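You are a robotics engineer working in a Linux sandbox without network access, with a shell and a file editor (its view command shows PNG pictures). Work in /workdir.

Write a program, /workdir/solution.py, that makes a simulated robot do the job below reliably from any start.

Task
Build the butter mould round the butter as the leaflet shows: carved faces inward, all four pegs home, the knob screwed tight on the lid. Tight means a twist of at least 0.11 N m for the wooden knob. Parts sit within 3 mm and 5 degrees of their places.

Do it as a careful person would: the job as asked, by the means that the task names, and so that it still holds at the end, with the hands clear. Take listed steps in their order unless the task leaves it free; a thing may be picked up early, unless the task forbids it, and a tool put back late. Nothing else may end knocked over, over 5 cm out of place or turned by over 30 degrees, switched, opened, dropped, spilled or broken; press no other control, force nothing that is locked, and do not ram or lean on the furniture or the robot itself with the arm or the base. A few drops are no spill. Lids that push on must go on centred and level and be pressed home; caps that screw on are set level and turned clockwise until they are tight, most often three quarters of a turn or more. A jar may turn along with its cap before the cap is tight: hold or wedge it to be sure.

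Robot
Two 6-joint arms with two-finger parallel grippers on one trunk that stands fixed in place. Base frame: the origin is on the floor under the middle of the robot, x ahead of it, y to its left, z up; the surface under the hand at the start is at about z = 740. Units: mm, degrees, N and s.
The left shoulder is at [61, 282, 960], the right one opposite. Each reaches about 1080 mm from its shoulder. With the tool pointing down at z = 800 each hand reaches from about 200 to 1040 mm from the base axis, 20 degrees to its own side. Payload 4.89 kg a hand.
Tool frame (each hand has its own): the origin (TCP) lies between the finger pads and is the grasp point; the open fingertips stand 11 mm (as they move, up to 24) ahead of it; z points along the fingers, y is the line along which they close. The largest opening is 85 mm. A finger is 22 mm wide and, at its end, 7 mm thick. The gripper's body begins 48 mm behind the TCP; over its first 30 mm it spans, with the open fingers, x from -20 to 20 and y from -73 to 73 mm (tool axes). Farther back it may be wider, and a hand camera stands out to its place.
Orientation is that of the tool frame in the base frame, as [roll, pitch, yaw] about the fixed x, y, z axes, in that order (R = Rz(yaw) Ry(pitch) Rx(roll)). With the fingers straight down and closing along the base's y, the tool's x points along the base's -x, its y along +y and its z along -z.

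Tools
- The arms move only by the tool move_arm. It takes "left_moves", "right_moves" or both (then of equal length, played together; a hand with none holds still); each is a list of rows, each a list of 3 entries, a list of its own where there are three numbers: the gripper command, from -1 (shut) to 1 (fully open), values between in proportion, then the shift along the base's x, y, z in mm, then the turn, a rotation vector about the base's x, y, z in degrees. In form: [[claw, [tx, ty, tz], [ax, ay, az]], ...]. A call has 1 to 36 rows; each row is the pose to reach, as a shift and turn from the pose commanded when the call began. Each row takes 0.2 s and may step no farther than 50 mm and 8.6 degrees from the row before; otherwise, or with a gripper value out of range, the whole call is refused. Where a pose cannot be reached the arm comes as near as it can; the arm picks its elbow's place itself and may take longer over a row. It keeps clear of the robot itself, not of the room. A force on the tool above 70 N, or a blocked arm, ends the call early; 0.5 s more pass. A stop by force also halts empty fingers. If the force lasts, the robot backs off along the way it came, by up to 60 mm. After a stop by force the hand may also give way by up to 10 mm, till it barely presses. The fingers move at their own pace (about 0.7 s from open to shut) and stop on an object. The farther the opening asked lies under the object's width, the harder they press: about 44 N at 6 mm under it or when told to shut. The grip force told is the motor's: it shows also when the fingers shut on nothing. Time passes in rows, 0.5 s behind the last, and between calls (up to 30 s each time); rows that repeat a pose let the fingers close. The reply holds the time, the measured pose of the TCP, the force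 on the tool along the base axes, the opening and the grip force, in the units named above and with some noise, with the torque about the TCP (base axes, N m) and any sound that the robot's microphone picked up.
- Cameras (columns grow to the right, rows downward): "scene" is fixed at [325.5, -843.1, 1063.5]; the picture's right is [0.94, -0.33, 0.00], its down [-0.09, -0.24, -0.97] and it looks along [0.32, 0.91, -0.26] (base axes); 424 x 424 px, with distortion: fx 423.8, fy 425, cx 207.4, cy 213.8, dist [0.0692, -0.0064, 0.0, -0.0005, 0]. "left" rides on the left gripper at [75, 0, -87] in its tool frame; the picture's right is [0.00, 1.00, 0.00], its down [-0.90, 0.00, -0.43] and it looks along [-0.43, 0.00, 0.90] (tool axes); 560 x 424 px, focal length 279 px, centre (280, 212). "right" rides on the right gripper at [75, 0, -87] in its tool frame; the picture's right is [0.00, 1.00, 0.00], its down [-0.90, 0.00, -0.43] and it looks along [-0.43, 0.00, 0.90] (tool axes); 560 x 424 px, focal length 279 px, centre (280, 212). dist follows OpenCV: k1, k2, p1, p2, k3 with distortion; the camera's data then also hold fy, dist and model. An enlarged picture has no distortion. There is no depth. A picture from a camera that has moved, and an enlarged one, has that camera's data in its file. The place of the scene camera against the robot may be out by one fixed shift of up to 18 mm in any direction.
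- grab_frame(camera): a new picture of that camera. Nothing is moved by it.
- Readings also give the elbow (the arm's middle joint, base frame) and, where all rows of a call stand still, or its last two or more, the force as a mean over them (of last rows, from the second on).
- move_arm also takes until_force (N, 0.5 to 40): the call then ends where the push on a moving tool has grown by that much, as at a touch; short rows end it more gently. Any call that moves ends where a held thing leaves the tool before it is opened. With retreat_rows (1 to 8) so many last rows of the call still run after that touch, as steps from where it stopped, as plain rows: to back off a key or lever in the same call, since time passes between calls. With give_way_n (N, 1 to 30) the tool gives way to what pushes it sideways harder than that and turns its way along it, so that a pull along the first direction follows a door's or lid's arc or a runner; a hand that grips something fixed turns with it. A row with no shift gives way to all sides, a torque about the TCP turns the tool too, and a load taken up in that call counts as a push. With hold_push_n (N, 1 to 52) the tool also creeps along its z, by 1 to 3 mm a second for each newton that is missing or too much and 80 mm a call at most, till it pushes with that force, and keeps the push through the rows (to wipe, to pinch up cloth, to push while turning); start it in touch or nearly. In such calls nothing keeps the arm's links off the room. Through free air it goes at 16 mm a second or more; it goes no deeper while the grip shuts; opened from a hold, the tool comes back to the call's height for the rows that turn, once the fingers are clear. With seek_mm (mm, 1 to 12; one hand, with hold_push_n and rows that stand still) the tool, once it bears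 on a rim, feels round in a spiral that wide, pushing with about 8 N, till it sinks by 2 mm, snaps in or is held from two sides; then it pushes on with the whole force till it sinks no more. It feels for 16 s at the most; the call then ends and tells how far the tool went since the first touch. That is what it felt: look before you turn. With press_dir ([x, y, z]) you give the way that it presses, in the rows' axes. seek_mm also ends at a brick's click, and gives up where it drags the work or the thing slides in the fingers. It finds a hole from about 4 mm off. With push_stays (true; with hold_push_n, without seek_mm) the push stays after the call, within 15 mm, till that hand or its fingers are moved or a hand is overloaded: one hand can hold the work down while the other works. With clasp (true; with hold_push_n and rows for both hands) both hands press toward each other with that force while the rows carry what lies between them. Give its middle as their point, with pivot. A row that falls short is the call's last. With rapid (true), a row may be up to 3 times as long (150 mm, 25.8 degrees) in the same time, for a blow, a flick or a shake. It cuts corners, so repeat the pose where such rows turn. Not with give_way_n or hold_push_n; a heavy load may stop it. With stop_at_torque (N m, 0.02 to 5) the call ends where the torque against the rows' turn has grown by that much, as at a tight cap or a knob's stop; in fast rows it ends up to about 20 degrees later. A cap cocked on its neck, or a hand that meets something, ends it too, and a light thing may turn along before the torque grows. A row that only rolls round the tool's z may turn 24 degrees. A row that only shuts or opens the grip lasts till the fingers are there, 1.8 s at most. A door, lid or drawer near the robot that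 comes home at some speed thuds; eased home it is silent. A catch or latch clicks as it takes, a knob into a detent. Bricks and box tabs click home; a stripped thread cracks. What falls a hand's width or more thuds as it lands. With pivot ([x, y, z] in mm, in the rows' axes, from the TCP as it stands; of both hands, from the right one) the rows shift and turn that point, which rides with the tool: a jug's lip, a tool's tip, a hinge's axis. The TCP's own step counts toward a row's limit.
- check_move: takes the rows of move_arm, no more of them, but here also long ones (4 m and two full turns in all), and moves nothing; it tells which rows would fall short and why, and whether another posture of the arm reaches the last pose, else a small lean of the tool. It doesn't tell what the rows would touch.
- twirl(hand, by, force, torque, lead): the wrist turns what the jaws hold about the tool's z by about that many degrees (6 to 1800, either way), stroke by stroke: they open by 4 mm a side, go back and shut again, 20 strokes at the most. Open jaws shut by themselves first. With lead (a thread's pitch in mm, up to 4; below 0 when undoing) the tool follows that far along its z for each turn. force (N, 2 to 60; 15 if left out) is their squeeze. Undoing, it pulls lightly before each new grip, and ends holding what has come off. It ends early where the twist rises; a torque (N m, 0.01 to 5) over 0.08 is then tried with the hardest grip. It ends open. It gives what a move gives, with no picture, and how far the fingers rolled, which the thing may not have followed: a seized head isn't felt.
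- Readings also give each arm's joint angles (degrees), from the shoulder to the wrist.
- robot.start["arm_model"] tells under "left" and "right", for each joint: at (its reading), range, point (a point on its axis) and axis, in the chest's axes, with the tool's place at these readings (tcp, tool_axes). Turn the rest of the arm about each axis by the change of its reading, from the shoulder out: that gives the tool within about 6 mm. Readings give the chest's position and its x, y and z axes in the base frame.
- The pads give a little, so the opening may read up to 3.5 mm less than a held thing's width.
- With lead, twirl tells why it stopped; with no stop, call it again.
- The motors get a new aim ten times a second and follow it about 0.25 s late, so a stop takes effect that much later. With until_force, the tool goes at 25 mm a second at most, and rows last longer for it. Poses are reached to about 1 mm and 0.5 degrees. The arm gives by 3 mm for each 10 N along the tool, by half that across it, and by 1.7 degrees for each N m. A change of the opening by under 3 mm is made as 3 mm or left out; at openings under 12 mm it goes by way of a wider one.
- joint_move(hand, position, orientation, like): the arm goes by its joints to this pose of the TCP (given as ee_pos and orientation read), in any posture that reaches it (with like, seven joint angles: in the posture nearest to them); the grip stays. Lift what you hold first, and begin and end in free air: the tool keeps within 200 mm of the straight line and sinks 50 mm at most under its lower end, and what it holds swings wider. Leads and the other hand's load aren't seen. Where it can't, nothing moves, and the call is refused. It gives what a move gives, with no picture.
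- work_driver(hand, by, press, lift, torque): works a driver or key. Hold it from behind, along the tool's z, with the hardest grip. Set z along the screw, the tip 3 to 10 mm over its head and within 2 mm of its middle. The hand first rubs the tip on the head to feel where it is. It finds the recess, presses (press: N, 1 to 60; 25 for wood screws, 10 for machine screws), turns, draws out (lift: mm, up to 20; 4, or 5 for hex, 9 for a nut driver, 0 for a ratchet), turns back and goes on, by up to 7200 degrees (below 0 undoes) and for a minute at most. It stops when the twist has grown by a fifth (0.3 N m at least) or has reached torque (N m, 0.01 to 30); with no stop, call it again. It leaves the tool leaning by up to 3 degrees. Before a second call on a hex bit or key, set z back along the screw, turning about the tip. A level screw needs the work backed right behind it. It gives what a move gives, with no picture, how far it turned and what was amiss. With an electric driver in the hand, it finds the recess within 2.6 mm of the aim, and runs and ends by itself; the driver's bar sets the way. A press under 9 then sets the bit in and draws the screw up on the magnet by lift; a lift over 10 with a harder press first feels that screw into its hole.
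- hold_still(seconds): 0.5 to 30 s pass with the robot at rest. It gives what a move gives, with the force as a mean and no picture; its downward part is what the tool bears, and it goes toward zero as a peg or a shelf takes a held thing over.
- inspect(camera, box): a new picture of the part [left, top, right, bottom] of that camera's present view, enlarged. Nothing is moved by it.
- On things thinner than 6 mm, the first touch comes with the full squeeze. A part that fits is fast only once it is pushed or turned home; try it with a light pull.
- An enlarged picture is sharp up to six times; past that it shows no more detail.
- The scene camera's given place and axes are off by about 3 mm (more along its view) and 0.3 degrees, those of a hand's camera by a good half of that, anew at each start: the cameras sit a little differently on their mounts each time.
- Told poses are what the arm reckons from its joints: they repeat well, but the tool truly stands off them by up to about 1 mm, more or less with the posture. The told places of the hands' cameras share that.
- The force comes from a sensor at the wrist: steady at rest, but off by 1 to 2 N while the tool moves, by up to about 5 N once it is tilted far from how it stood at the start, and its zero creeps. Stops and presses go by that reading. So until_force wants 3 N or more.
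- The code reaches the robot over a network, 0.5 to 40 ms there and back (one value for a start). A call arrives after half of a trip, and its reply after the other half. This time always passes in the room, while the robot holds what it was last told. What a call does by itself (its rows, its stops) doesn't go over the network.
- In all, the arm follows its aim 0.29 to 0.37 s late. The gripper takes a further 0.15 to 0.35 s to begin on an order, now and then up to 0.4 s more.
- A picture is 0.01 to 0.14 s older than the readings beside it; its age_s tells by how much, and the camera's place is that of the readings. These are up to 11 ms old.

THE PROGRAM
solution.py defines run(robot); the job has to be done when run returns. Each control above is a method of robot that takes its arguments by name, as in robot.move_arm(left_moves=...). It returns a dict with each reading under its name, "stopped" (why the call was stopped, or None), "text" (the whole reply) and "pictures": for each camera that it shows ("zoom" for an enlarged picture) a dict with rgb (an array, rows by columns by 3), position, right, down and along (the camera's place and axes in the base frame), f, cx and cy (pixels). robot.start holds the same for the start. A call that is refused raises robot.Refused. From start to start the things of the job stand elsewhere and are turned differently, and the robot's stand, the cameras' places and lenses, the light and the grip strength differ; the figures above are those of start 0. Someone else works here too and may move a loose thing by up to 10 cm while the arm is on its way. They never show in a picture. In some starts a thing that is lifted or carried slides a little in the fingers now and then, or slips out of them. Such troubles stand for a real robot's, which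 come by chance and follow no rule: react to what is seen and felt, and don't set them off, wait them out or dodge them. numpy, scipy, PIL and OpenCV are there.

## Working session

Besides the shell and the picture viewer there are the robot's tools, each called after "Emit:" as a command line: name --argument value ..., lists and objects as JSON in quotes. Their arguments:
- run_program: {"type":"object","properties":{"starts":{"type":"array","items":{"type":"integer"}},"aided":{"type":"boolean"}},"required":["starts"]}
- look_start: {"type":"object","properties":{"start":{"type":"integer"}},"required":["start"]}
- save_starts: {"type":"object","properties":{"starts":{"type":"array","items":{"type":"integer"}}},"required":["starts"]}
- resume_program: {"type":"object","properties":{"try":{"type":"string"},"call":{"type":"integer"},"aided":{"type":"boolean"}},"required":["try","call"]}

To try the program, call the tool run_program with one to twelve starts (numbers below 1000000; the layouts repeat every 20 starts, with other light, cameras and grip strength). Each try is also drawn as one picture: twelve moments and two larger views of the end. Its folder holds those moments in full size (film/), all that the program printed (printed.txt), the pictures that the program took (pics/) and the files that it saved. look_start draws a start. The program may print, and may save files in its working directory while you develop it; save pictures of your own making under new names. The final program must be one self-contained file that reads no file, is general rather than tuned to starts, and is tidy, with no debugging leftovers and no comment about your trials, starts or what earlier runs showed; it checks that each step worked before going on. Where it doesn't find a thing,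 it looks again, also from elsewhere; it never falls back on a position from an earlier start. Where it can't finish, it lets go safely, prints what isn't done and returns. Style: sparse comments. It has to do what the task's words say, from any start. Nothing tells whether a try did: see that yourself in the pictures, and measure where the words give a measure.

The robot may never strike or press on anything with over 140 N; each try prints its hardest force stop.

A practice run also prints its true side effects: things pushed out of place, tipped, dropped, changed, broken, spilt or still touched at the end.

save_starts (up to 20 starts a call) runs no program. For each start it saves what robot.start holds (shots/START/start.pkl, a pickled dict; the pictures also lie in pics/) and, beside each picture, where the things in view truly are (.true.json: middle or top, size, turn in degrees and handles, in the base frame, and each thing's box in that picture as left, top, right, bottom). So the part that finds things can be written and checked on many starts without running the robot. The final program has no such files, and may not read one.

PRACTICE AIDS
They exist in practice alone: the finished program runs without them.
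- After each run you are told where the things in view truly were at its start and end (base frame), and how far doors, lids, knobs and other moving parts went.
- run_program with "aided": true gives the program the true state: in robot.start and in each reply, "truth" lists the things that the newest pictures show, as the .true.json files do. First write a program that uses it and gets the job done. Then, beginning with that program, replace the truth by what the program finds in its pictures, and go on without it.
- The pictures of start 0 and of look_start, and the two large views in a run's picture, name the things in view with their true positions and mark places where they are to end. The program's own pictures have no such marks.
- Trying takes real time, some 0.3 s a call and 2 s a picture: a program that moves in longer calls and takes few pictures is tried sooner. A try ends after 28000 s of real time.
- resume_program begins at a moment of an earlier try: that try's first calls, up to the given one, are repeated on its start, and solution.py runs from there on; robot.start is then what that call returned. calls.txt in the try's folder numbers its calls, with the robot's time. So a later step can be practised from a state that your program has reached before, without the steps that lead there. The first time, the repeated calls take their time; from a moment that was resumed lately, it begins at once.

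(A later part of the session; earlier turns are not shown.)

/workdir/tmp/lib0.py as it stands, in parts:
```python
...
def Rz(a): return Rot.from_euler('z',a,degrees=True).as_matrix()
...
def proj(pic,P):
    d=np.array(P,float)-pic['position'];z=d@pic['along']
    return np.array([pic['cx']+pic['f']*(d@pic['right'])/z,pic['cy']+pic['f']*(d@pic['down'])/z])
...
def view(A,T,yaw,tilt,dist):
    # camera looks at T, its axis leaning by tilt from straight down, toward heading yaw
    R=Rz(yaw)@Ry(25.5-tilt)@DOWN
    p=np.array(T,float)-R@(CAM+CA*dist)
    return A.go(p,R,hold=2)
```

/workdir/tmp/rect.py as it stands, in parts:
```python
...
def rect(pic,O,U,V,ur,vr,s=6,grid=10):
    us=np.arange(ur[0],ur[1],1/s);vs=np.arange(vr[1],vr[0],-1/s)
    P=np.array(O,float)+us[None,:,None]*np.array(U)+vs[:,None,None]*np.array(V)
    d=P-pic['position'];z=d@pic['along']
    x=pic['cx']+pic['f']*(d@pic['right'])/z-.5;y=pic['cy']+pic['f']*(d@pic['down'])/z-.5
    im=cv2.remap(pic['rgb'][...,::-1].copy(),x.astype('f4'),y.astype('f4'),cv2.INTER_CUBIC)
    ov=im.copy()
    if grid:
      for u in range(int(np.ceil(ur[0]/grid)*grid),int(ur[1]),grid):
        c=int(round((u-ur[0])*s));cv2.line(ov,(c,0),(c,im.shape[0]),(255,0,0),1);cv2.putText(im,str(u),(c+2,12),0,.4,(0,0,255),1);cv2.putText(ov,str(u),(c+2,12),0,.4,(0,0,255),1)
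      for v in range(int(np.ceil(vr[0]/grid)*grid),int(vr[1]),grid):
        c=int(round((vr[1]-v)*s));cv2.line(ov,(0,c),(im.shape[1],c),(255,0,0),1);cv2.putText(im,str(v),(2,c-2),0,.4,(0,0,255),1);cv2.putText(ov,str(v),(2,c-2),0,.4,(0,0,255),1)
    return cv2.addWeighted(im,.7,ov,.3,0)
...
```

View /workdir/tmp/a.png

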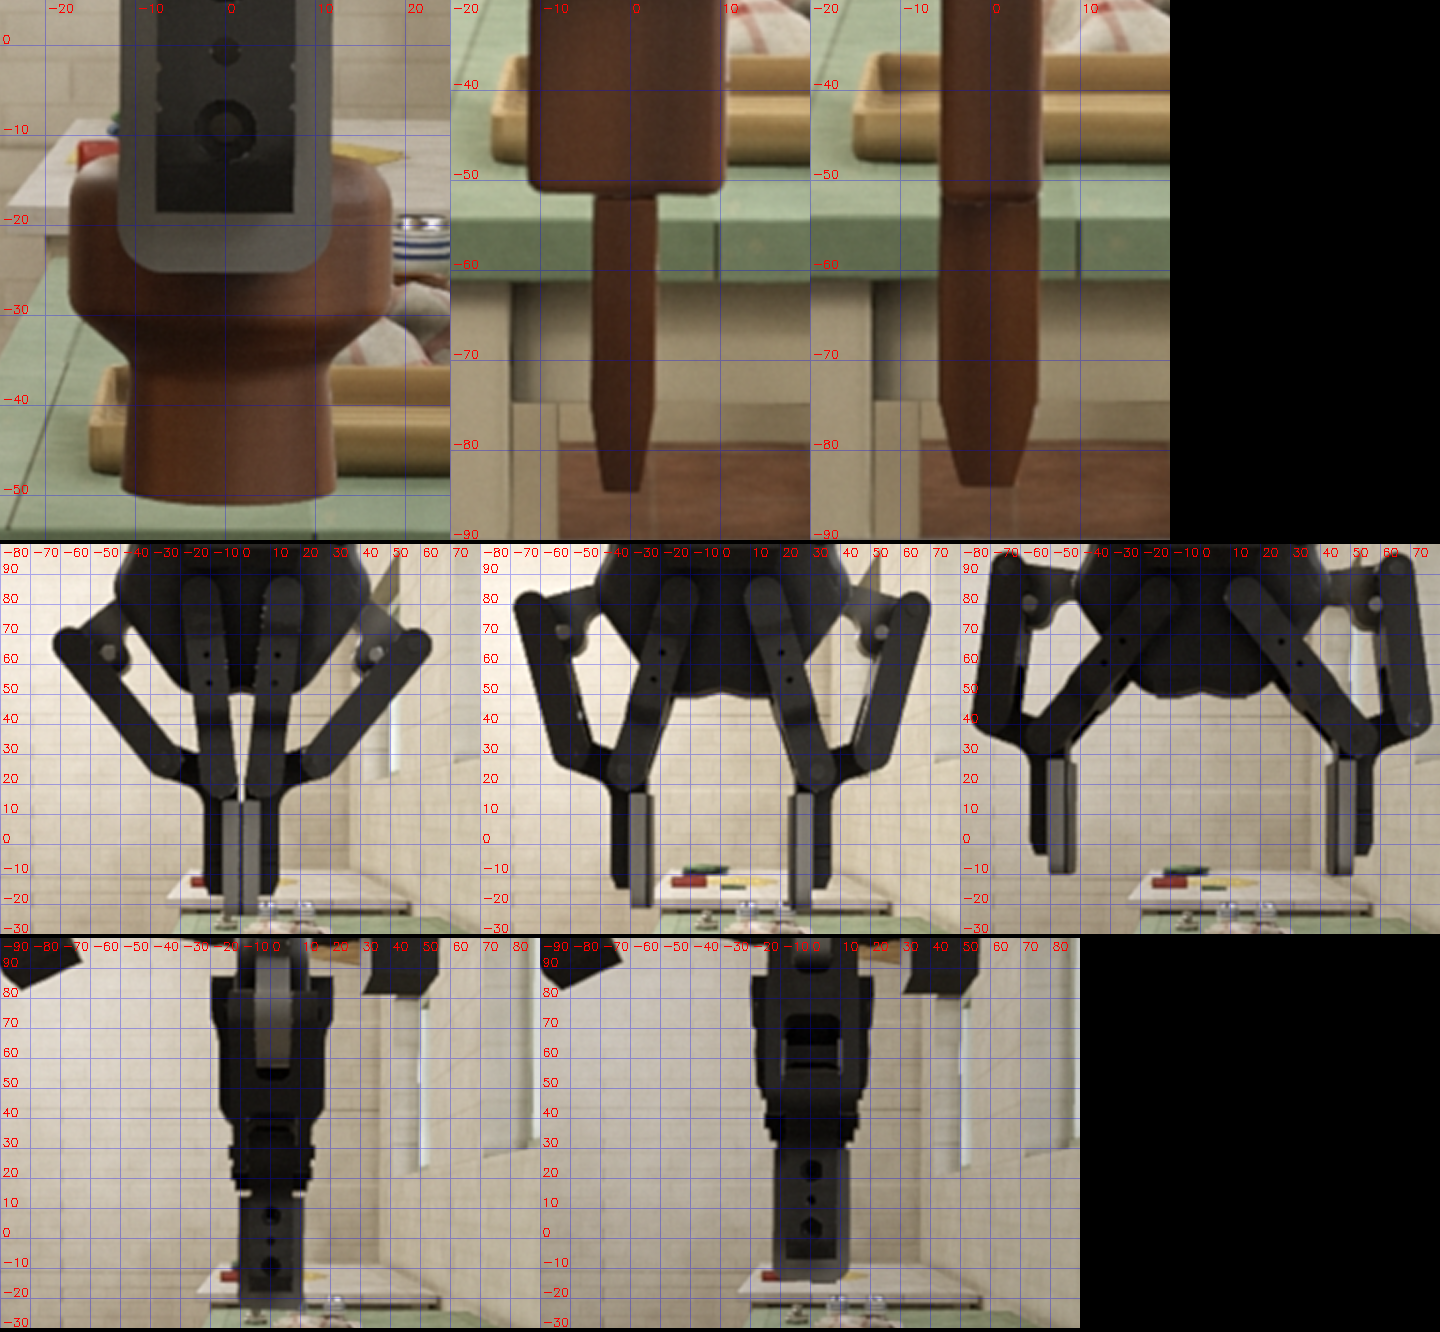

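Emit:
resume_program --try "009_start1" --call 277 --aided true

```text
start 1: the program ran to its end; ended at 592 s after 9 calls; force stops 0; side effects: none; picture: runs/011_start1/film.png
truly, at the start (base frame, mm): marble bed middle [517.0, 21.0, 756.0], turned -31.0 degrees; end board middle [442.0, -235.0, 785.0], turned -26.0 degrees; carved side middle [622.0, 318.0, 785.0], turned -103.0 degrees; end board middle [493.0, -259.0, 785.0], turned -26.0 degrees; carved side middle [676.0, 305.0, 785.0], turned -103.0 degrees; locking peg middle [669.0, -195.0, 785.0], turned -98.0 degrees; locking peg middle [663.0, -243.0, 785.0], turned -98.0 degrees; locking peg middle [657.0, -290.0, 785.0], turned -98.0 degrees; locking peg middle [650.0, -338.0, 785.0], turned -98.0 degrees; cold butter middle [440.0, 276.0, 771.0], turned -107.0 degrees; mould lid middle [523.0, -446.0, 757.0], turned 9.0 degrees; wooden knob middle [745.0, -230.0, 759.0], turned 72.0 degrees; peg block middle [660.0, -266.0, 760.0], turned -98.0 degrees; short draining stand middle [467.0, -247.0, 750.0], turned -116.0 degrees; long draining stand middle [649.0, 311.0, 750.0], turned -103.0 degrees; leaflet middle [855.0, 113.0, 873.0], turned -95.0 degrees
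truly, at the end (base frame, mm): marble bed middle [517.0, 21.0, 756.0], turned -31.0 degrees; end board middle [574.0, -15.0, 800.0], turned -32.0 degrees; carved side middle [537.0, 53.0, 800.0], turned -32.0 degrees; end board middle [459.0, 58.0, 800.0], turned -32.0 degrees; carved side middle [497.0, -10.0, 800.0], turned 148.0 degrees; locking peg middle [601.0, 28.0, 820.0], turned 148.0 degrees; locking peg middle [487.0, 101.0, 820.0], turned 148.0 degrees; locking peg middle [547.0, -58.0, 820.0], turned 148.0 degrees; locking peg middle [432.0, 15.0, 819.0], turned 148.0 degrees; cold butter middle [515.0, 22.0, 800.0], turned 149.0 degrees; mould lid middle [517.0, 21.0, 844.0], turned -30.0 degrees; wooden knob middle [517.0, 21.0, 869.0], turned 50.0 degrees; blue dish middle [440.0, 276.0, 746.0], turned -107.0 degrees; short draining stand middle [467.0, -247.0, 750.0], turned -116.0 degrees; peg block middle [660.0, -266.0, 760.0], turned -98.0 degrees; leaflet middle [855.0, 113.0, 873.0], turned -95.0 degrees
tw 552.0 [517.3  21.4 891.2] [-180.0, -0.3, 138.8] F [ 0.7  0.1 -0.6] T [0.01, 0.08, -0.02] w 52.9 0.0 ['fingers rolled: 1.0', 'strokes: 2', 'stopped: the twist at the wrist rose to the torque asked for']
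[([517.0, 22.0, 869.0], 49.0, 0)] [([517.0, 22.0, 844.0], -31.0, 0)] [([517.0, 21.0, 756.0], -31.0, 0)] [([537.0, 52.0, 800.0], -32.0, 0), ([497.0, -10.0, 800.0], 148.0, 0)]
tw 565.5 [517.2  21.3 891.5] [-180.0, -0.4, 123.1] F [ 0.4  0.2 -0.6] T [-0.02, 0.06, -0.02] w 53.2 0.0 ['fingers rolled: 7.0', 'strokes: 2', 'stopped: the twist at the wrist rose to the torque asked for']
[([517.0, 21.0, 869.0], 48.0, 0)] [([517.0, 21.0, 844.0], -32.0, 0)] [([517.0, 21.0, 756.0], -31.0, 0)] [([537.0, 52.0, 800.0], -32.0, 0), ([497.0, -10.0, 800.0], 148.0, 0)]
tw 578.8 [517.5  21.5 891.3] [-180.0, -0.4, 113.5] F [ 0.2  0.5 -0.3] T [-0.03, 0.05, -0.01] w 52.9 0.1 ['fingers rolled: 7.0', 'strokes: 2', 'stopped: the twist at the wrist rose to the torque asked for']
[([517.0, 21.0, 869.0], 50.0, 0)] [([517.0, 21.0, 844.0], -30.0, 0)] [([517.0, 21.0, 756.0], -31.0, 0)] [([537.0, 53.0, 800.0], -32.0, 0), ([497.0, -10.0, 800.0], 148.0, 0)]
tw 592.1 [517.4  21.6 891.5] [-179.9, -0.4, 91.4] F [ 0.6  0.1 -0.3] T [-0.01, 0.07, -0.03] w 53.7 0.1 ['fingers rolled: 9.0', 'strokes: 2', 'stopped: the twist at the wrist rose to the torque asked for']
[([517.0, 21.0, 869.0], 50.0, 0)] [([517.0, 21.0, 844.0], -30.0, 0)] [([517.0, 21.0, 756.0], -31.0, 0)] [([537.0, 53.0, 800.0], -32.0, 0), ([497.0, -10.0, 800.0], 148.0, 0)]
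```

```bash
mkdir -p /workdir/src; cd /workdir; cat > src/a_geometry.py <<'E'
"""Builds the butter mould: end boards, butter, carved sides, pegs, lid, knob.

Parts are found and measured by fitting the edges of their models to hand-camera pictures.
Poses are 4 x 4 matrices in mm, angles are in degrees. A part's origin is the middle of its
foot. A hand's frame is its tool frame turned so that z is up when the fingers point down.
"""
import itertools

import cv2
import numpy as np
from scipy.optimize import least_squares
from scipy.spatial import ConvexHull
from scipy.spatial.transform import Rotation

TABLE = 740.0
FLIP = np.diag([-1.0, 1.0, -1.0, 1.0])
inv = np.linalg.inv
norm = np.linalg.norm


class Trouble(Exception):
    """A step did not work."""


# ---------------------------------------------------------------- geometry

def pose(x=0.0, y=0.0, z=0.0, yaw=0.0, pitch=0.0, roll=0.0):
    result = np.eye(4)
    result[:3, :3] = Rotation.from_euler("xyz", [roll, pitch, yaw], degrees=True).as_matrix()
    result[:3, 3] = x, y, z
    return result


def nudge(step):
    """Poses from rows of a shift and a rotation vector."""
    step = np.asarray(step, float)
    result = np.zeros(step.shape[:-1] + (4, 4))
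    result[..., :3, :3] = Rotation.from_rotvec(step[..., 3:], degrees=True).as_matrix()
    result[..., :3, 3] = step[..., :3]
    result[..., 3, 3] = 1
    return result


def carry(frame, points):
    return np.asarray(points, float) @ frame[:3, :3].T + frame[:3, 3]


def raised(frame, height):
    return pose(z=height) @ frame


def yaw_of(frame):
    return np.degrees(np.arctan2(-frame[0, 1], frame[1, 1]))


def tilt_of(frame):
    return np.degrees(np.arccos(np.clip(frame[2, 2], -1, 1)))


def turn_of(frame):
    return Rotation.from_matrix(frame[:3, :3]).as_rotvec(degrees=True)


def wrap(angle, period=360.0):
    return (angle + period / 2) % period - period / 2


def apart(a, b):
    return norm(a[:2, 3] - b[:2, 3])


def box(xs, ys, zs):
    return np.array(list(itertools.product(xs, ys, zs)), float)


def both(half):
    return -half, half


def rounded_box(xs, ys, zs, radius):
    directions = box((-1, 0, 1), (-1, 0, 1), (-1, 0, 1))
    directions = directions[directions.any(1)]
    directions /= norm(directions, axis=1, keepdims=True)
    core = box(*[(low + radius, high - radius) for low, high in (xs, ys, zs)])
    return (core[:, None] + radius * directions).reshape(-1, 3)


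def ring(rx, ry, count):
    angles = np.linspace(0, 2 * np.pi, count, endpoint=False)
    return np.column_stack([rx * np.cos(angles), ry * np.sin(angles)])


def turned(profile, count):
    return np.array([(x, y, z) for radius, z in profile for x, y in ring(radius, radius, count)])


def rectangle(xs, ys):
    return np.array([(xs[0], ys[0]), (xs[1], ys[0]), (xs[1], ys[1]), (xs[0], ys[1])], float)


def planes_of(points):
    return np.unique(ConvexHull(points).equations.round(5), axis=0)


def hidden_by(planes, eye, points):
    """Which of the lines from the eye to the points pass through a convex solid."""
    start = planes[:, :3] @ eye + planes[:, 3]
    rate = (points - eye) @ planes[:, :3].T
    crossing = -start / np.where(np.abs(rate) < 1e-9, 1e-9, rate)
    enter = np.where(rate < 0, crossing, 0).max(1)
    leave = np.where(rate >= 0, crossing, 1).min(1)
    return (np.minimum(leave, 1) - np.maximum(enter, 0)) * norm(points - eye, axis=1) > 0.6


class Shape:
    """Convex solids, outlines drawn on their faces, and sample points along all their edges.

    A mark is (frame, outline): the outline lies in the frame's xy plane and faces along its z.
    """

    def __init__(self, stuff, solids, marks=()):
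        self.stuff = stuff
        self.corners = np.vstack(solids)
        self.low, self.high = self.corners.min(0), self.corners.max(0)
        self.middle = (self.low + self.high) / 2
        self.solids = [planes_of(points) for points in solids]
        rows = []
        for index, points in enumerate(solids):
            others = self.solids[:index] + self.solids[index + 1:]
            for edge in self._hull_edges(points):
                rows += [row for row in self._samples(*edge) if not self._within(others, row[0])]
        for frame, outline in marks:
            points = carry(frame, np.column_stack([outline, np.zeros(len(outline))]))
            for start, end in zip(points, np.roll(points, 1, axis=0)):
                rows += self._samples(start, end, frame[:3, 2], frame[:3, 2], True)
        self.points, self.along, self.left, self.right, self.sharp = map(np.array, zip(*rows))

    @staticmethod
    def _hull_edges(points):
        hull = ConvexHull(points)
        for face, neighbours in enumerate(hull.neighbors):
            for other in neighbours[neighbours > face]:
                left, right = hull.equations[face, :3], hull.equations[other, :3]
                if left @ right < 0.9999:
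                    start, end = points[np.intersect1d(hull.simplices[face], hull.simplices[other])]
                    yield start, end, left, right, left @ right < 0.5

    @staticmethod
    def _samples(start, end, left, right, sharp):
        length = norm(end - start)
        count = int(2.2 * np.sqrt(length)) if length > 5 else 1
        return [(start + (end - start) * (k + 1) / (count + 1), (end - start) / length, left, right, sharp)
                for k in range(count)]

    @staticmethod
    def _within(solids, point):
        return any((planes[:, :3] @ point + planes[:, 3]).max() < 0.05 for planes in solids)

    def seen_from(self, eye):
        """Indices of the samples on outlines and creases that an eye in the shape's frame sees."""
        ray = eye - self.points
        ray /= norm(ray, axis=1, keepdims=True)
        left, right = (ray * self.left).sum(1), (ray * self.right).sum(1)
        creases = self.sharp & (left > 0.06) & (right > 0.06)
        index = np.flatnonzero(((left > 0) != (right > 0)) | creases)
        for planes in self.solids:
            index = index[~hidden_by(planes, eye, self.points[index] + 0.1 * ray[index])]
        return index


def carving(frame):
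    spots = [((0, 0), 4.0, 4.0)] + [(centre, 3.75, 3.75) for centre in ring(11.6, 11.6, 8)]
    spots += [((sx * x, y), 3.5, 2.25) for sx in (-1, 1) for x in (25.1, 33.1, 41.1) for y in both(4.2)]
    return [(frame, ring(rx * 1.05, ry * 1.05, 8) + centre) for centre, rx, ry in spots]


def mirrored(points, axis):
    flipped = points.copy()
    flipped[:, axis] *= -1
    return [points, flipped]


MARBLE_TOP, BASE_TOP = 22.0, 32.0
SLOT_X, SIDE_Y, HOLE_Y = 68.0, 36.0, 50.5
BOARD_HEIGHT, TENON_TOP, TENON_TIP, SHANK = 75.0, 51.5, 71.0, 33.0

BED = Shape(
    "wood",
    [box(both(115), both(92), (0, MARBLE_TOP)),
     np.vstack([box(both(59.5), both(27.6), (22, 30.5)), box(both(58), both(27.6), [BASE_TOP])]),
     *mirrored(np.vstack([box((76.5, 89.5), both(27.6), (22, 30.5)), box((78, 89.5), both(27.6), [BASE_TOP])]), 0)],
    carving(pose(z=BASE_TOP)))
END = Shape(
    "wood",
    [box(both(8), both(28), (0, BOARD_HEIGHT)),
     *mirrored(np.vstack([box(both(8), (28, 67.5), (23.5, TENON_TOP)), box(both(5), [TENON_TIP], (26.5, 48.5))]), 1)],
    [(pose(y=y, z=TENON_TOP), rectangle(both(4), both(6))) for y in both(HOLE_Y)])
SIDE = Shape(
    "wood",
    [box(both(98), both(8), (0, BOARD_HEIGHT))],
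    [(pose(x, y, 37.5, roll=-90 * np.sign(y)), rectangle(both(8.5), both(14.5)))
     for x in both(SLOT_X) for y in both(8)])
CARVED_FACE = Shape("wood", [box(both(98), both(8), (0, BOARD_HEIGHT))], carving(pose(y=-8, z=37.5, roll=90)))
BUTTER = Shape("butter", [rounded_box(both(56.5), both(25.5), (0, 55), 4)])
PEG = Shape(
    "walnut",
    [rounded_box(both(11), both(5.5), (SHANK, 77), 1.5),
     np.vstack([box(both(3.5), both(5.5), (9.5, SHANK)), box(both(2.2), both(3.2), [0])])])
LID = Shape(
    "wood",
    [np.vstack([box(both(59), both(27), (3, 22.3)), box(both(56), both(24), [0])]),
     turned([(4, 22.3), (4, 32.8), (2.8, 34)], 12)])
KNOB = Shape(
    "walnut",
    [turned([(11.2, 14), (17.2, 20), (17.9, 22), (17.9, 33), (16.6, 36.3), (13, 38)], 32),
     turned([(12, 0), (11.2, 14)], 24)])


def finger_reach(width):
    """How far the fingertips stand ahead of the grasp point."""
    return np.sqrt(57.0 ** 2 - (width / 2 - 6) ** 2) - 32.8


def gripper_solids(width):
    half, tip = width / 2, -finger_reach(width)
    finger = [
        box(both(11.5), (half + 0.3, half + 14), (tip - 0.5, tip + 40)),
        box(both(14.5), (half - 1, half + 33), (tip + 38, tip + 60)),
        np.vstack([box(both(20), (half - 1, half + 14), [tip + 52]), box(both(20), (4, 22), [90])]),
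        np.vstack([box(both(18), (half + 16, half + 33), [tip + 48]), box(both(18), (50, 78), (65, 95))])]
    body = np.vstack([box(both(20), both(25), [48]), box(both(30), both(42), (70, 100))])
    return [body] + [solid for points in finger for solid in mirrored(points, 1)]


E
cat > tmp/col.py <<'E'
import sys,json,pickle,numpy as np,cv2
from lib0 import proj,Rz
rows={}
for s in range(40):
    d=pickle.load(open(f'../shots/{s}/start.pkl','rb'))
    for c in ('left','right'):
        pic=d['pictures'][c];rgb=pic['rgb'].astype(float)
        L=np.log(cv2.blur(rgb,(3,3))+4)
        ch=np.dstack([L[...,0]-L[...,1],L[...,1]-L[...,2],L[...,1]])
        ref=np.median(ch[:250].reshape(-1,3),0);rows.setdefault('ref',[]).append(ref)
        for t in json.load(open(f'../shots/{s}/pics/000_{c}.true.json'))['things']:
            P=np.array([*t['centre'][:2],t['foot_top_z'][1]]);n=t['name']
            if n=='mould lid':P=P+Rz(t['yaw'])@[30,0,-12]
            if n=='marble bed':
                for nm,o in (('marble',[0,60,-10]),('base',[0,19,0])):
                    u,v=proj(pic,P+Rz(t['yaw'])@o).astype(int)
                    if 0<=u<560 and 0<=v<250: rows.setdefault(nm,[]).append(ch[v,u]-ref)
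                continue
            u,v=proj(pic,P).astype(int)
            if 0<=u<560 and 0<=v<250: rows.setdefault(n,[]).append(ch[v,u]-ref)
np.set_printoptions(precision=2,suppress=True,linewidth=200)
for n,r in rows.items():
    r=np.array(r);print(f'{n:22}',len(r),*[np.percentile(r[:,i],[0,10,50,90,100]) for i in range(3)])
E
cd tmp; python3 col.py
```

```text
ref                    80 [-0.09 -0.04 -0.    0.04  0.14] [-0.09 -0.05 -0.01  0.04  0.17] [4.37 4.58 4.77 4.98 5.07]
marble                 60 [-0.04 -0.02 -0.    0.02  0.03] [-0.05 -0.01  0.01  0.04  0.05] [0.42 0.52 0.67 0.82 0.9 ]
base                   59 [0.01 0.05 0.08 0.1  0.13] [0.12 0.15 0.21 0.24 0.29] [0.29 0.42 0.53 0.69 0.77]
cold butter            33 [0.01 0.01 0.03 0.04 0.07] [0.17 0.22 0.33 0.38 0.48] [0.53 0.58 0.72 0.81 0.97]
blue dish              35 [0.01 0.02 0.03 0.04 0.06] [0.17 0.26 0.34 0.38 0.47] [0.53 0.58 0.72 0.83 0.97]
end board              72 [-0.04  0.02  0.05  0.07  0.1 ] [0.1  0.12 0.16 0.19 0.27] [0.36 0.45 0.54 0.62 0.67]
locking peg            92 [0.14 0.21 0.26 0.37 0.42] [0.06 0.12 0.18 0.32 0.39] [-0.41 -0.23 -0.06  0.06  0.16]
mould lid              26 [-0.04  0.02  0.05  0.07  0.08] [0.08 0.12 0.16 0.2  0.22] [0.39 0.46 0.53 0.6  0.69]
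peg block              35 [0.11 0.11 0.14 0.17 0.26] [0.21 0.24 0.28 0.31 0.34] [-0.11  0.06  0.13  0.24  0.28]
short draining stand   41 [0.02 0.07 0.25 0.29 0.31] [0.11 0.17 0.4  0.5  0.53] [-1.42 -0.98 -0.71  0.47  0.58]
carved side            46 [-0.01  0.04  0.07  0.09  0.12] [0.05 0.16 0.2  0.23 0.29] [0.48 0.57 0.65 0.73 0.76]
long draining stand    32 [0.04 0.06 0.11 0.31 0.32] [0.16 0.18 0.3  0.47 0.62] [-1.3  -0.99  0.43  0.67  0.68]
wooden knob            20 [0.27 0.3  0.35 0.39 0.4 ] [0.22 0.24 0.31 0.36 0.39] [-0.47 -0.32 -0.24 -0.07 -0.04]
```

```bash
cd /workdir; cat > src/b_vision.py <<'E'
# ---------------------------------------------------------------- vision

def lookup(image, pixels):
    flat = (pixels.reshape(1, -1, 2) - 0.5).astype(np.float32)
    chunks = [cv2.remap(image, flat[:, k:k + 30000], None, cv2.INTER_LINEAR)
              for k in range(0, flat.shape[1], 30000)]
    return np.concatenate(chunks, axis=1).reshape(pixels.shape[:-1] + image.shape[2:])


def edge_field(image, blur, spread):
    """Edge directions as doubled angles, with a length near 1 at any clear edge."""
    smooth = cv2.GaussianBlur(image, (0, 0), blur)
    gy, gx = np.gradient(smooth, axis=(0, 1))
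    xx, yy, xy = (gx * gx).sum(2), (gy * gy).sum(2), (gx * gy).sum(2)
    floor = (1.2 + 0.016 * smooth.mean(2)) ** 2
    field = np.dstack([xx - yy, 2 * xy]) / (xx + yy + floor)[..., None]
    return cv2.GaussianBlur(field, (0, 0), spread)


def doubled(normals):
    return np.stack([normals[..., 0] ** 2 - normals[..., 1] ** 2, 2 * normals[..., 0] * normals[..., 1]], -1)


class View:
    """A picture, the camera's pose, and the gripper that hides a part of it."""

    def __init__(self, picture, mount, hand, width):
        self.rgb = picture["rgb"].astype(np.float32)
        self.size = np.array(self.rgb.shape[1::-1])
        self.focal = picture["f"]
        self.centre = np.array([picture["cx"], picture["cy"]])
        self.told = np.eye(4)
        self.told[:3, :3] = Rotation.from_matrix(
            np.column_stack([picture[axis] for axis in ("right", "down", "along")])).as_matrix()
        self.told[:3, 3] = picture["position"]
        self.camera = self.told @ mount
        self.hand = hand
        self.gripper = [planes_of(points) for points in gripper_solids(width)]
        self.smooth = cv2.GaussianBlur(self.rgb, (0, 0), 0.9)
        self.field = edge_field(self.rgb, 1.1, 2.5)

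    def project(self, points, camera=None):
        camera = self.camera if camera is None else camera
        local = (points - camera[:3, 3]) @ camera[:3, :3]
        return self.centre + self.focal * local[..., :2] / np.maximum(local[..., 2:], 1)

    def clear(self, points, others=()):
        """Which points are in the picture with nothing in front of them."""
        pixels = self.project(points)
        keep = ((pixels > 4) & (pixels < self.size - 4)).all(1)
        for solids, frame in [(self.gripper, self.hand)] + [(shape.solids, at) for shape, at in others]:
            back = inv(frame)
            eye, local = carry(back, self.camera[:3, 3]), carry(back, points)
            for planes in solids:
                keep &= ~hidden_by(planes, eye, local)
        return keep

    def samples(self, shape, at, others=()):
        """The shape's visible edge points, in its own frame, and the edges' normals in the picture."""
        index = shape.seen_from(carry(inv(at), self.camera[:3, 3]))
        index = index[self.clear(carry(at, shape.points[index]), others)]
        points = shape.points[index]
        run = self.project(carry(at, points + 0.5 * shape.along[index])) - self.project(carry(at, points))
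        length = norm(run, axis=1)
        keep = length > 0.2 * np.median(length) if len(length) else length > 0
        return points[keep], (run[:, ::-1] * (1, -1))[keep] / length[keep, None]

    def edges(self, pixels, normals, reach):
        """The offset along each normal to the likeliest edge, and how clear that edge is (0 to 1)."""
        steps = np.arange(-reach - 1.5, reach + 1.6, 0.5)
        profile = lookup(self.smooth, pixels[:, None] + steps[:, None] * normals[:, None])
        slope = norm(profile[:, 4:] - profile[:, :-4], axis=2) / 2
        slope /= 1.2 + 0.016 * profile.mean((1, 2))[:, None]
        before, here, after = slope[:, :-2], slope[:, 1:-1], slope[:, 2:]
        steps = steps[3:-3]
        worth = np.where((here >= before) & (here > after), np.sqrt(here) * np.exp(-(steps / reach) ** 2), 0)
        rows, best = np.arange(len(pixels)), worth.argmax(1)
        before, here, after = before[rows, best], here[rows, best], after[rows, best]
        offset = steps[best] + np.clip(0.25 * (after - before) / (2 * here - before - after + 1e-6), -0.25, 0.25)
        return offset, np.where(worth[rows, best] > 0, here ** 2 / (here ** 2 + 0.6), 0)

    def likeness(self, stuff):
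        """How well each pixel's hue fits the material, taking the greyest things as neutral."""
        logs = np.log(cv2.GaussianBlur(self.rgb, (0, 0), 1.2) + 4)
        hue = logs[..., :2] - logs[..., 1:]
        lit = hue[logs[..., 1] > np.log(55)]
        warmth = lit.sum(1)
        grey = np.median(lit[warmth <= np.percentile(warmth, 60)], axis=0) if len(lit) > 100 else 0
        red, yellow = np.moveaxis(hue - grey, 2, 0)
        margin = {"wood": np.minimum(yellow - 0.02, yellow - red + 0.02),
                  "butter": yellow - 2 * red,
                  "walnut": np.minimum(red - 0.07, red - 0.55 * yellow)}[stuff]
        return np.clip(margin / 0.07, 0, 1).astype(np.float32)


class Fit:
    """A shape's pose as fitted to a view, with the share of its edges that were found."""

    def __init__(self, at, score=0.0, matches=None):
        self.at, self.score, self.matches = at, score, matches
        self.count = 0 if matches is None else len(matches[0])


def refine(view, shape, frame, rest, step, sigma, others):
    """Fits the pose frame @ nudge(step) @ rest; sigma is how far each of the six may stray."""
    free = np.flatnonzero(sigma)
    probes = np.vstack([np.zeros(6), 0.05 * np.eye(6)[free]])
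    step = step.copy()
    for index, reach in enumerate((5, 4, 3, 2.5, 2, 2, 2)):
        at = frame @ nudge(step) @ rest
        if index in (0, 2, 5):
            points, normals = view.samples(shape, at, others)
            if len(points) < 12:
                return Fit(at)
        poses = frame @ nudge(step + probes) @ rest
        pixels = view.project(points @ poses[:, :3, :3].transpose(0, 2, 1) + poses[:, None, :3, 3])
        offset, clarity = view.edges(pixels[0], normals, reach)
        slopes = ((pixels[1:] - pixels[0]) * normals).sum(2).T / 0.05
        change = np.zeros(len(free))
        for _ in range(4):
            miss = offset - slopes @ change
            weight = clarity / (1 + (miss / (0.3 * reach)) ** 2) ** 2
            prior = 4.0 / sigma[free] ** 2
            change = np.linalg.solve(slopes.T @ (weight[:, None] * slopes) + np.diag(prior),
                                     slopes.T @ (weight * offset) - prior * step[free])
        step[free] += change
    score = np.mean(clarity * np.exp(-(miss / 1.3) ** 2))
    return Fit(frame @ nudge(step) @ rest, score, (points, normals, pixels[0] + offset[:, None] * normals, weight))


def fit(view, shape, guess, span, others=(), frame=None, slack=0.0):
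    """Searches round the guess, span being the range of each shift and turn in the given frame.

    Those with no span may still give by slack.
    """
    frame = guess if frame is None else frame
    rest = inv(frame) @ guess
    span = np.array(span, float)
    points, normals = view.samples(shape, guess, others)
    if len(points) < 12:
        return Fit(guess)
    points, normals = points[::len(points) // 150 + 1], normals[::len(points) // 150 + 1]
    trials = np.random.default_rng(0).triangular(-1, 0, 1, (min(4000, 25 ** np.count_nonzero(span)), 6)) * span
    poses = frame @ nudge(trials) @ rest
    pixels = view.project(points @ poses[:, :3, :3].transpose(0, 2, 1) + poses[:, None, :3, 3])
    support = (lookup(view.field, pixels) * doubled(normals)).sum(2).mean(1)
    starts = [np.zeros(6)]
    for _ in range(5):
        best = support.argmax()
        starts.append(trials[best])
        support[norm(pixels - pixels[best], axis=2).max(1) < 5] = -1
        if support.max() < 0:
            break
    sigma = np.where(span > 0, span, slack)
    fits = [refine(view, shape, frame, rest, start, sigma, others) for start in starts]
    return max(fits, key=lambda found: found.score * min(1, found.count / len(points)))


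def detect(view, shape, rest, centre, radius, others=(), turns=180, limit=6):
    """Fits of a shape that stands as in rest, shifted and turned to anywhere near the centre."""
    reach = norm(carry(rest, shape.corners)[:, :2], axis=1).max()
    scale = 1.0 if reach < 45 else 2.0
    margin = int(reach / scale) + 4
    ticks = np.arange(-int(radius / scale) - margin, int(radius / scale) + margin + 1) * scale
    grid = np.dstack(np.meshgrid(centre[0] + ticks, centre[1] + ticks))
    index = shape.seen_from(carry(inv(rest), (0, 0, 1e5)))
    points, along = carry(rest, shape.points[index]), shape.along[index] @ rest[:3, :3].T
    level = np.abs(along[:, 2]) < 0.3
    points, along = points[level], along[level, :2] / norm(along[level, :2], axis=1, keepdims=True)

    def flattened(image, height):
        return lookup(image, view.project(np.dstack([grid, np.full(grid.shape[:2], height)])))

    top = points[:, 2].max()
    tiers = np.round((top - points[:, 2]) / 7)
    size = [cv2.getOptimalDFTSize(len(ticks))] * 2
    layers = []
    for tier in np.unique(tiers):
        if np.mean(tiers == tier) > 0.12:
            field = edge_field(flattened(view.smooth, points[tiers == tier, 2].mean()), 0.8, 0.9)
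            layers.append((tiers == tier, np.fft.fft2((field @ (1, 1j)).astype(np.complex64), size)))
    best, best_yaw = np.zeros((len(ticks),) * 2), np.zeros((len(ticks),) * 2)
    for yaw in np.arange(0, turns, np.degrees(2.4 * scale / reach)):
        turn = pose(yaw=yaw)[:2, :2]
        spectrum = 0
        for chosen, layer in layers:
            stamp = np.zeros(size, np.complex64)
            column, row = np.round(points[chosen, :2] @ turn.T / scale).astype(int).T
            np.add.at(stamp, (row, column), -doubled(along[chosen] @ turn.T) @ (1, 1j))
            spectrum = spectrum + layer * np.conj(np.fft.fft2(stamp))
        support = np.fft.ifft2(spectrum).real[:len(ticks), :len(ticks)] / len(points)
        best_yaw[support > best] = yaw
        best = np.maximum(best, support)
    best *= cv2.blur(flattened(view.likeness(shape.stuff), carry(rest, shape.corners)[:, 2].max()), (5, 5))
    best[norm(grid - centre[:2], axis=2) > radius] = 0
    fits = []
    for _ in range(limit):
        peak = np.unravel_index(best.argmax(), best.shape)
        if best[peak] < 0.12:
            break
        frame = pose(*grid[peak], TABLE, best_yaw[peak])
        best[norm(grid - grid[peak], axis=2) < 9] = 0
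        guess = frame @ pose(z=-TABLE) @ rest
        found = fit(view, shape, guess, (5, 5, 0, 0, 0, 5 if turns > 1 else 0), others, frame)
        if found.count:
            fits.append(found)
    fits.sort(key=lambda found: -found.score)
    return [found for k, found in enumerate(fits) if all(apart(found.at, other.at) > 12 for other in fits[:k])]


E
cat > tmp/vz.py <<'E'
import sys,pickle,json,time,glob
for f in ('a_geometry','b_vision'): exec(open(f'/workdir/src/{f}.py').read())
np.set_printoptions(precision=2,suppress=True,linewidth=200)
def ld(f): return pickle.load(open(f,'rb'))
def handpose(r,h):
    return pose(*r[h+'_ee_pos'],*r[h+'_orientation'][::-1])@FLIP
def oldview(f,mount=np.eye(4)):
    p=ld(f);H=np.eye(4);H[:3,:3]=p['R'];H[:3,3]=p['tcp'];return View(p,mount,H@FLIP,p['w']),p
def draw(view,items,S=2,grip=False,crop=None):
    im=cv2.resize(view.rgb.astype('u1')[...,::-1],None,fx=S,fy=S,interpolation=cv2.INTER_CUBIC)
    for shape,f in items:
        if f.matches is None: continue
        P,n,q,w=f.matches;px=view.project(carry(f.at,P))
        for a,ww in zip(px,w): cv2.circle(im,tuple(np.round((a*S-.5)*16).astype(int)),12,(0,255,0) if ww>.3 else (255,0,255),-1,cv2.LINE_AA,4)
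    if grip:
        for pts in gripper_solids(grip):
            px=view.project(carry(view.hand,pts))*S;cv2.polylines(im,[cv2.convexHull(np.clip(px,-5000,5000).astype('i4'))],True,(0,0,255))
    return im
def tile(ims,nc,out):
    while len(ims)%nc: ims.append(ims[0]*0)
    cv2.imwrite(out,np.vstack([np.hstack(ims[i:i+nc]) for i in range(0,len(ims),nc)]))
E
cat > tmp/t1.py <<'E'
from vz import *
KIND={'marble bed':(BED,0),'end board':(END,8),'carved side':(SIDE,8),'cold butter':(BUTTER,4),'locking peg':(PEG,7),'mould lid':(LID,0),'wooden knob':(KNOB,0)}
print({k:len(v[0].points) for k,v in KIND.items()})
for s in map(int,sys.argv[1:]):
    d=ld(f'../shots/{s}/start.pkl')
    for h,kinds in (('left',['marble bed','carved side','cold butter']),('right',['end board','locking peg','mould lid','wooden knob'])):
        v=View(d['pictures'][h],np.eye(4),handpose(d,h),85)
        T=json.load(open(f'../shots/{s}/pics/000_{h}.true.json'))['things']
        for k in kinds:
            sh,z=KIND[k];t0=time.time()
            fs=detect(v,sh,pose(z=740+z),v.hand[:2,3]+[50,0],330,turns=1 if sh is KNOB else 180,limit=8)
            tt=[t for t in T if t['name']==k]
            out=[]
            for f in fs:
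                e=min([norm(f.at[:2,3]-t['centre'][:2]) for t in tt]+[999]);out.append(f"{'OK' if e<6 else 'x'}:{f.score:.2f}/{f.count}"+(f'({e:.1f})' if e<30 else ''))
            print(s,k,len(tt),f'{time.time()-t0:.1f}s',*out)
E
cd tmp; python3 t1.py 0 1 2 3
```

```text
{'marble bed': 770, 'end board': 480, 'carved side': 388, 'cold butter': 708, 'locking peg': 548, 'mould lid': 408, 'wooden knob': 888}
0 marble bed 1 4.1s OK:0.80/573(0.5) x:0.47/575(16.0) x:0.47/514 x:0.42/569(24.7)
0 carved side 2 2.0s OK:0.81/224(1.0) OK:0.70/224(1.1) x:0.54/215(14.9) x:0.48/224(15.1) x:0.45/224(14.2)
0 cold butter 1 1.4s OK:0.91/81(0.5) x:0.72/95(19.1)
0 end board 2 2.3s OK:0.96/195(0.9) OK:0.90/280(1.5) x:0.53/206(29.5) x:0.46/245
0 locking peg 4 1.8s OK:0.70/121(0.5) OK:0.65/123(0.9) OK:0.62/114(0.2) x:0.58/105(17.1) x:0.51/118(20.8) x:0.51/106(21.0) x:0.49/120(18.5) x:0.40/123
0 mould lid 1 2.1s x:0.68/139 x:0.61/114 x:0.53/132 x:0.49/164 x:0.44/123 x:0.33/70
0 wooden knob 1 0.6s OK:0.87/66(0.9) x:0.50/59 x:0.50/59 x:0.48/62 x:0.47/61 x:0.46/59 x:0.41/60
1 marble bed 1 3.0s OK:0.82/453(0.9) x:0.55/379 x:0.47/501 x:0.42/466(17.5)
1 carved side 2 1.5s OK:0.78/233(1.2) OK:0.72/240(0.6) x:0.44/209(14.7) x:0.42/224(17.5) x:0.42/224(28.7)
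1 cold butter 1 1.0s x:0.78/71(25.5) x:0.55/79 x:0.44/114 x:0.22/114
1 end board 2 1.8s OK:0.90/176(0.8) x:0.46/272 x:0.42/281 x:0.40/243(22.5) x:0.29/78 x:0.27/86
1 locking peg 4 1.7s OK:0.72/104(0.4) OK:0.71/117(1.2) OK:0.70/110(1.0) OK:0.62/107(0.8) x:0.49/121 x:0.43/106(11.3)
1 mould lid 1 1.5s OK:0.95/115(0.7) x:0.61/139 x:0.53/139 x:0.34/113(18.0)
1 wooden knob 1 0.8s OK:0.87/61(0.9) x:0.53/59 x:0.46/55 x:0.42/54 x:0.41/52
2 marble bed 1 3.0s OK:0.78/342(2.2) x:0.61/329 x:0.54/310 x:0.53/404(28.4)
2 carved side 2 1.3s OK:0.70/163(1.5) x:0.53/166(24.0) x:0.50/197 x:0.47/145 x:0.46/224 x:0.35/103 x:0.31/60
2 cold butter 1 1.3s OK:0.95/113(1.3) x:0.63/113 x:0.62/113(18.7) x:0.51/113 x:0.46/113
2 end board 2 1.6s OK:0.91/230(2.2) OK:0.89/280(2.5) x:0.54/111 x:0.48/229(24.9)
2 locking peg 4 1.1s OK:0.67/117(3.6) x:0.57/106(21.2) x:0.55/103(21.0) x:0.53/110 x:0.51/61 x:0.47/122 x:0.47/110 x:0.34/107
2 mould lid 1 1.8s OK:0.97/139(3.3) x:0.57/133 x:0.40/118
2 wooden knob 1 0.6s OK:0.79/58(2.8) x:0.52/67 x:0.51/35 x:0.45/66 x:0.43/57(15.6) x:0.39/62
3 marble bed 1 3.0s OK:0.75/536(3.5) x:0.49/539(13.3) x:0.49/506(16.7) x:0.49/509
3 carved side 2 1.5s OK:0.76/209(1.6) x:0.50/93 x:0.50/97 x:0.48/228 x:0.36/224
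3 cold butter 1 1.1s OK:0.86/97(2.0) x:0.63/95(15.7) x:0.62/96(16.7) x:0.43/112
3 end board 2 1.6s x:0.47/201 x:0.43/192 x:0.39/212 x:0.29/130 x:0.26/119
3 locking peg 4 1.3s x:0.56/53 x:0.44/105 x:0.38/126 x:0.36/62 x:0.29/124 x:0.27/122 x:0.26/99 x:0.22/116
3 mould lid 1 1.2s x:0.44/150 x:0.43/146 x:0.42/155 x:0.42/125 x:0.37/131 x:0.35/158
3 wooden knob 1 0.5s OK:0.88/28(2.1) x:0.40/50 x:0.38/63 x:0.35/63 x:0.35/40 x:0.32/70 x:0.31/63 x:0.27/57
```

```bash
cd /workdir/tmp; cat > t2.py <<'E'
from vz import *
D='../runs/006_start1/';E='../runs/008_start1/'
B=pose(517,21,740,-31)
def rel(T,A=np.eye(4)): M=inv(A)@T;return np.r_[M[:3,3],turn_of(M)]
ims=[]
def held(f,sh,G,span=(8,0,8,0,12,0),bed=False):
    v,p=oldview(glob.glob(f)[0]);t0=time.time()
    F=fit(v,sh,v.hand@G,span,frame=v.hand,slack=1.0);print(f,f'{F.score:.2f}',F.count,rel(F.at@inv(G),v.hand),f'{time.time()-t0:.1f}')
    it=[(sh,F)]
    if bed:
        Fb=fit(v,BED,B,(4,4,0,0,0,2),[(sh,F.at)]);print('   bed',Fb.score,Fb.count,rel(Fb.at,B));it.append((BED,Fb))
    ims.append(draw(v,it,1.5,p['w']))
held(D+'03*.pkl',END,pose(z=-67.3,yaw=-90),bed=True)
held(D+'10*.pkl',BUTTER,pose(z=-41))
held(D+'14*.pkl',SIDE,pose(z=-67.3))
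held(E+'05*.pkl',PEG,pose(z=-85))
held(E+'29*.pkl',LID,pose(z=-33.5))
held(E+'34*.pkl',KNOB,pose(z=-39.5))
tile(ims,2,'a.png')
E
python3 t2.py
```

```text
../runs/006_start1/03*.pkl 0.73 122 [ 0.6  -0.75  0.39  0.1  -0.15  0.02] 0.2
   bed 0.7142676189071792 383 [-0.16  1.    0.    0.    0.   -0.17]
../runs/006_start1/10*.pkl 0.82 80 [ 1.63  0.92 -3.45  0.08  0.55 -0.03] 0.1
../runs/006_start1/14*.pkl 0.83 32 [-0.13  0.59 -0.02 -0.07 -0.1   0.19] 0.1
../runs/008_start1/05*.pkl 0.86 77 [ 1.27 -0.6  -0.79 -0.35 -0.02 -0.06] 0.1
../runs/008_start1/29*.pkl 0.90 127 [ 0.67 -0.55 -0.19  0.16  0.17  0.  ] 0.2
../runs/008_start1/34*.pkl 0.82 51 [ 0.37 -0.56 -0.53 -0.17 -1.12 -0.01] 0.1
```

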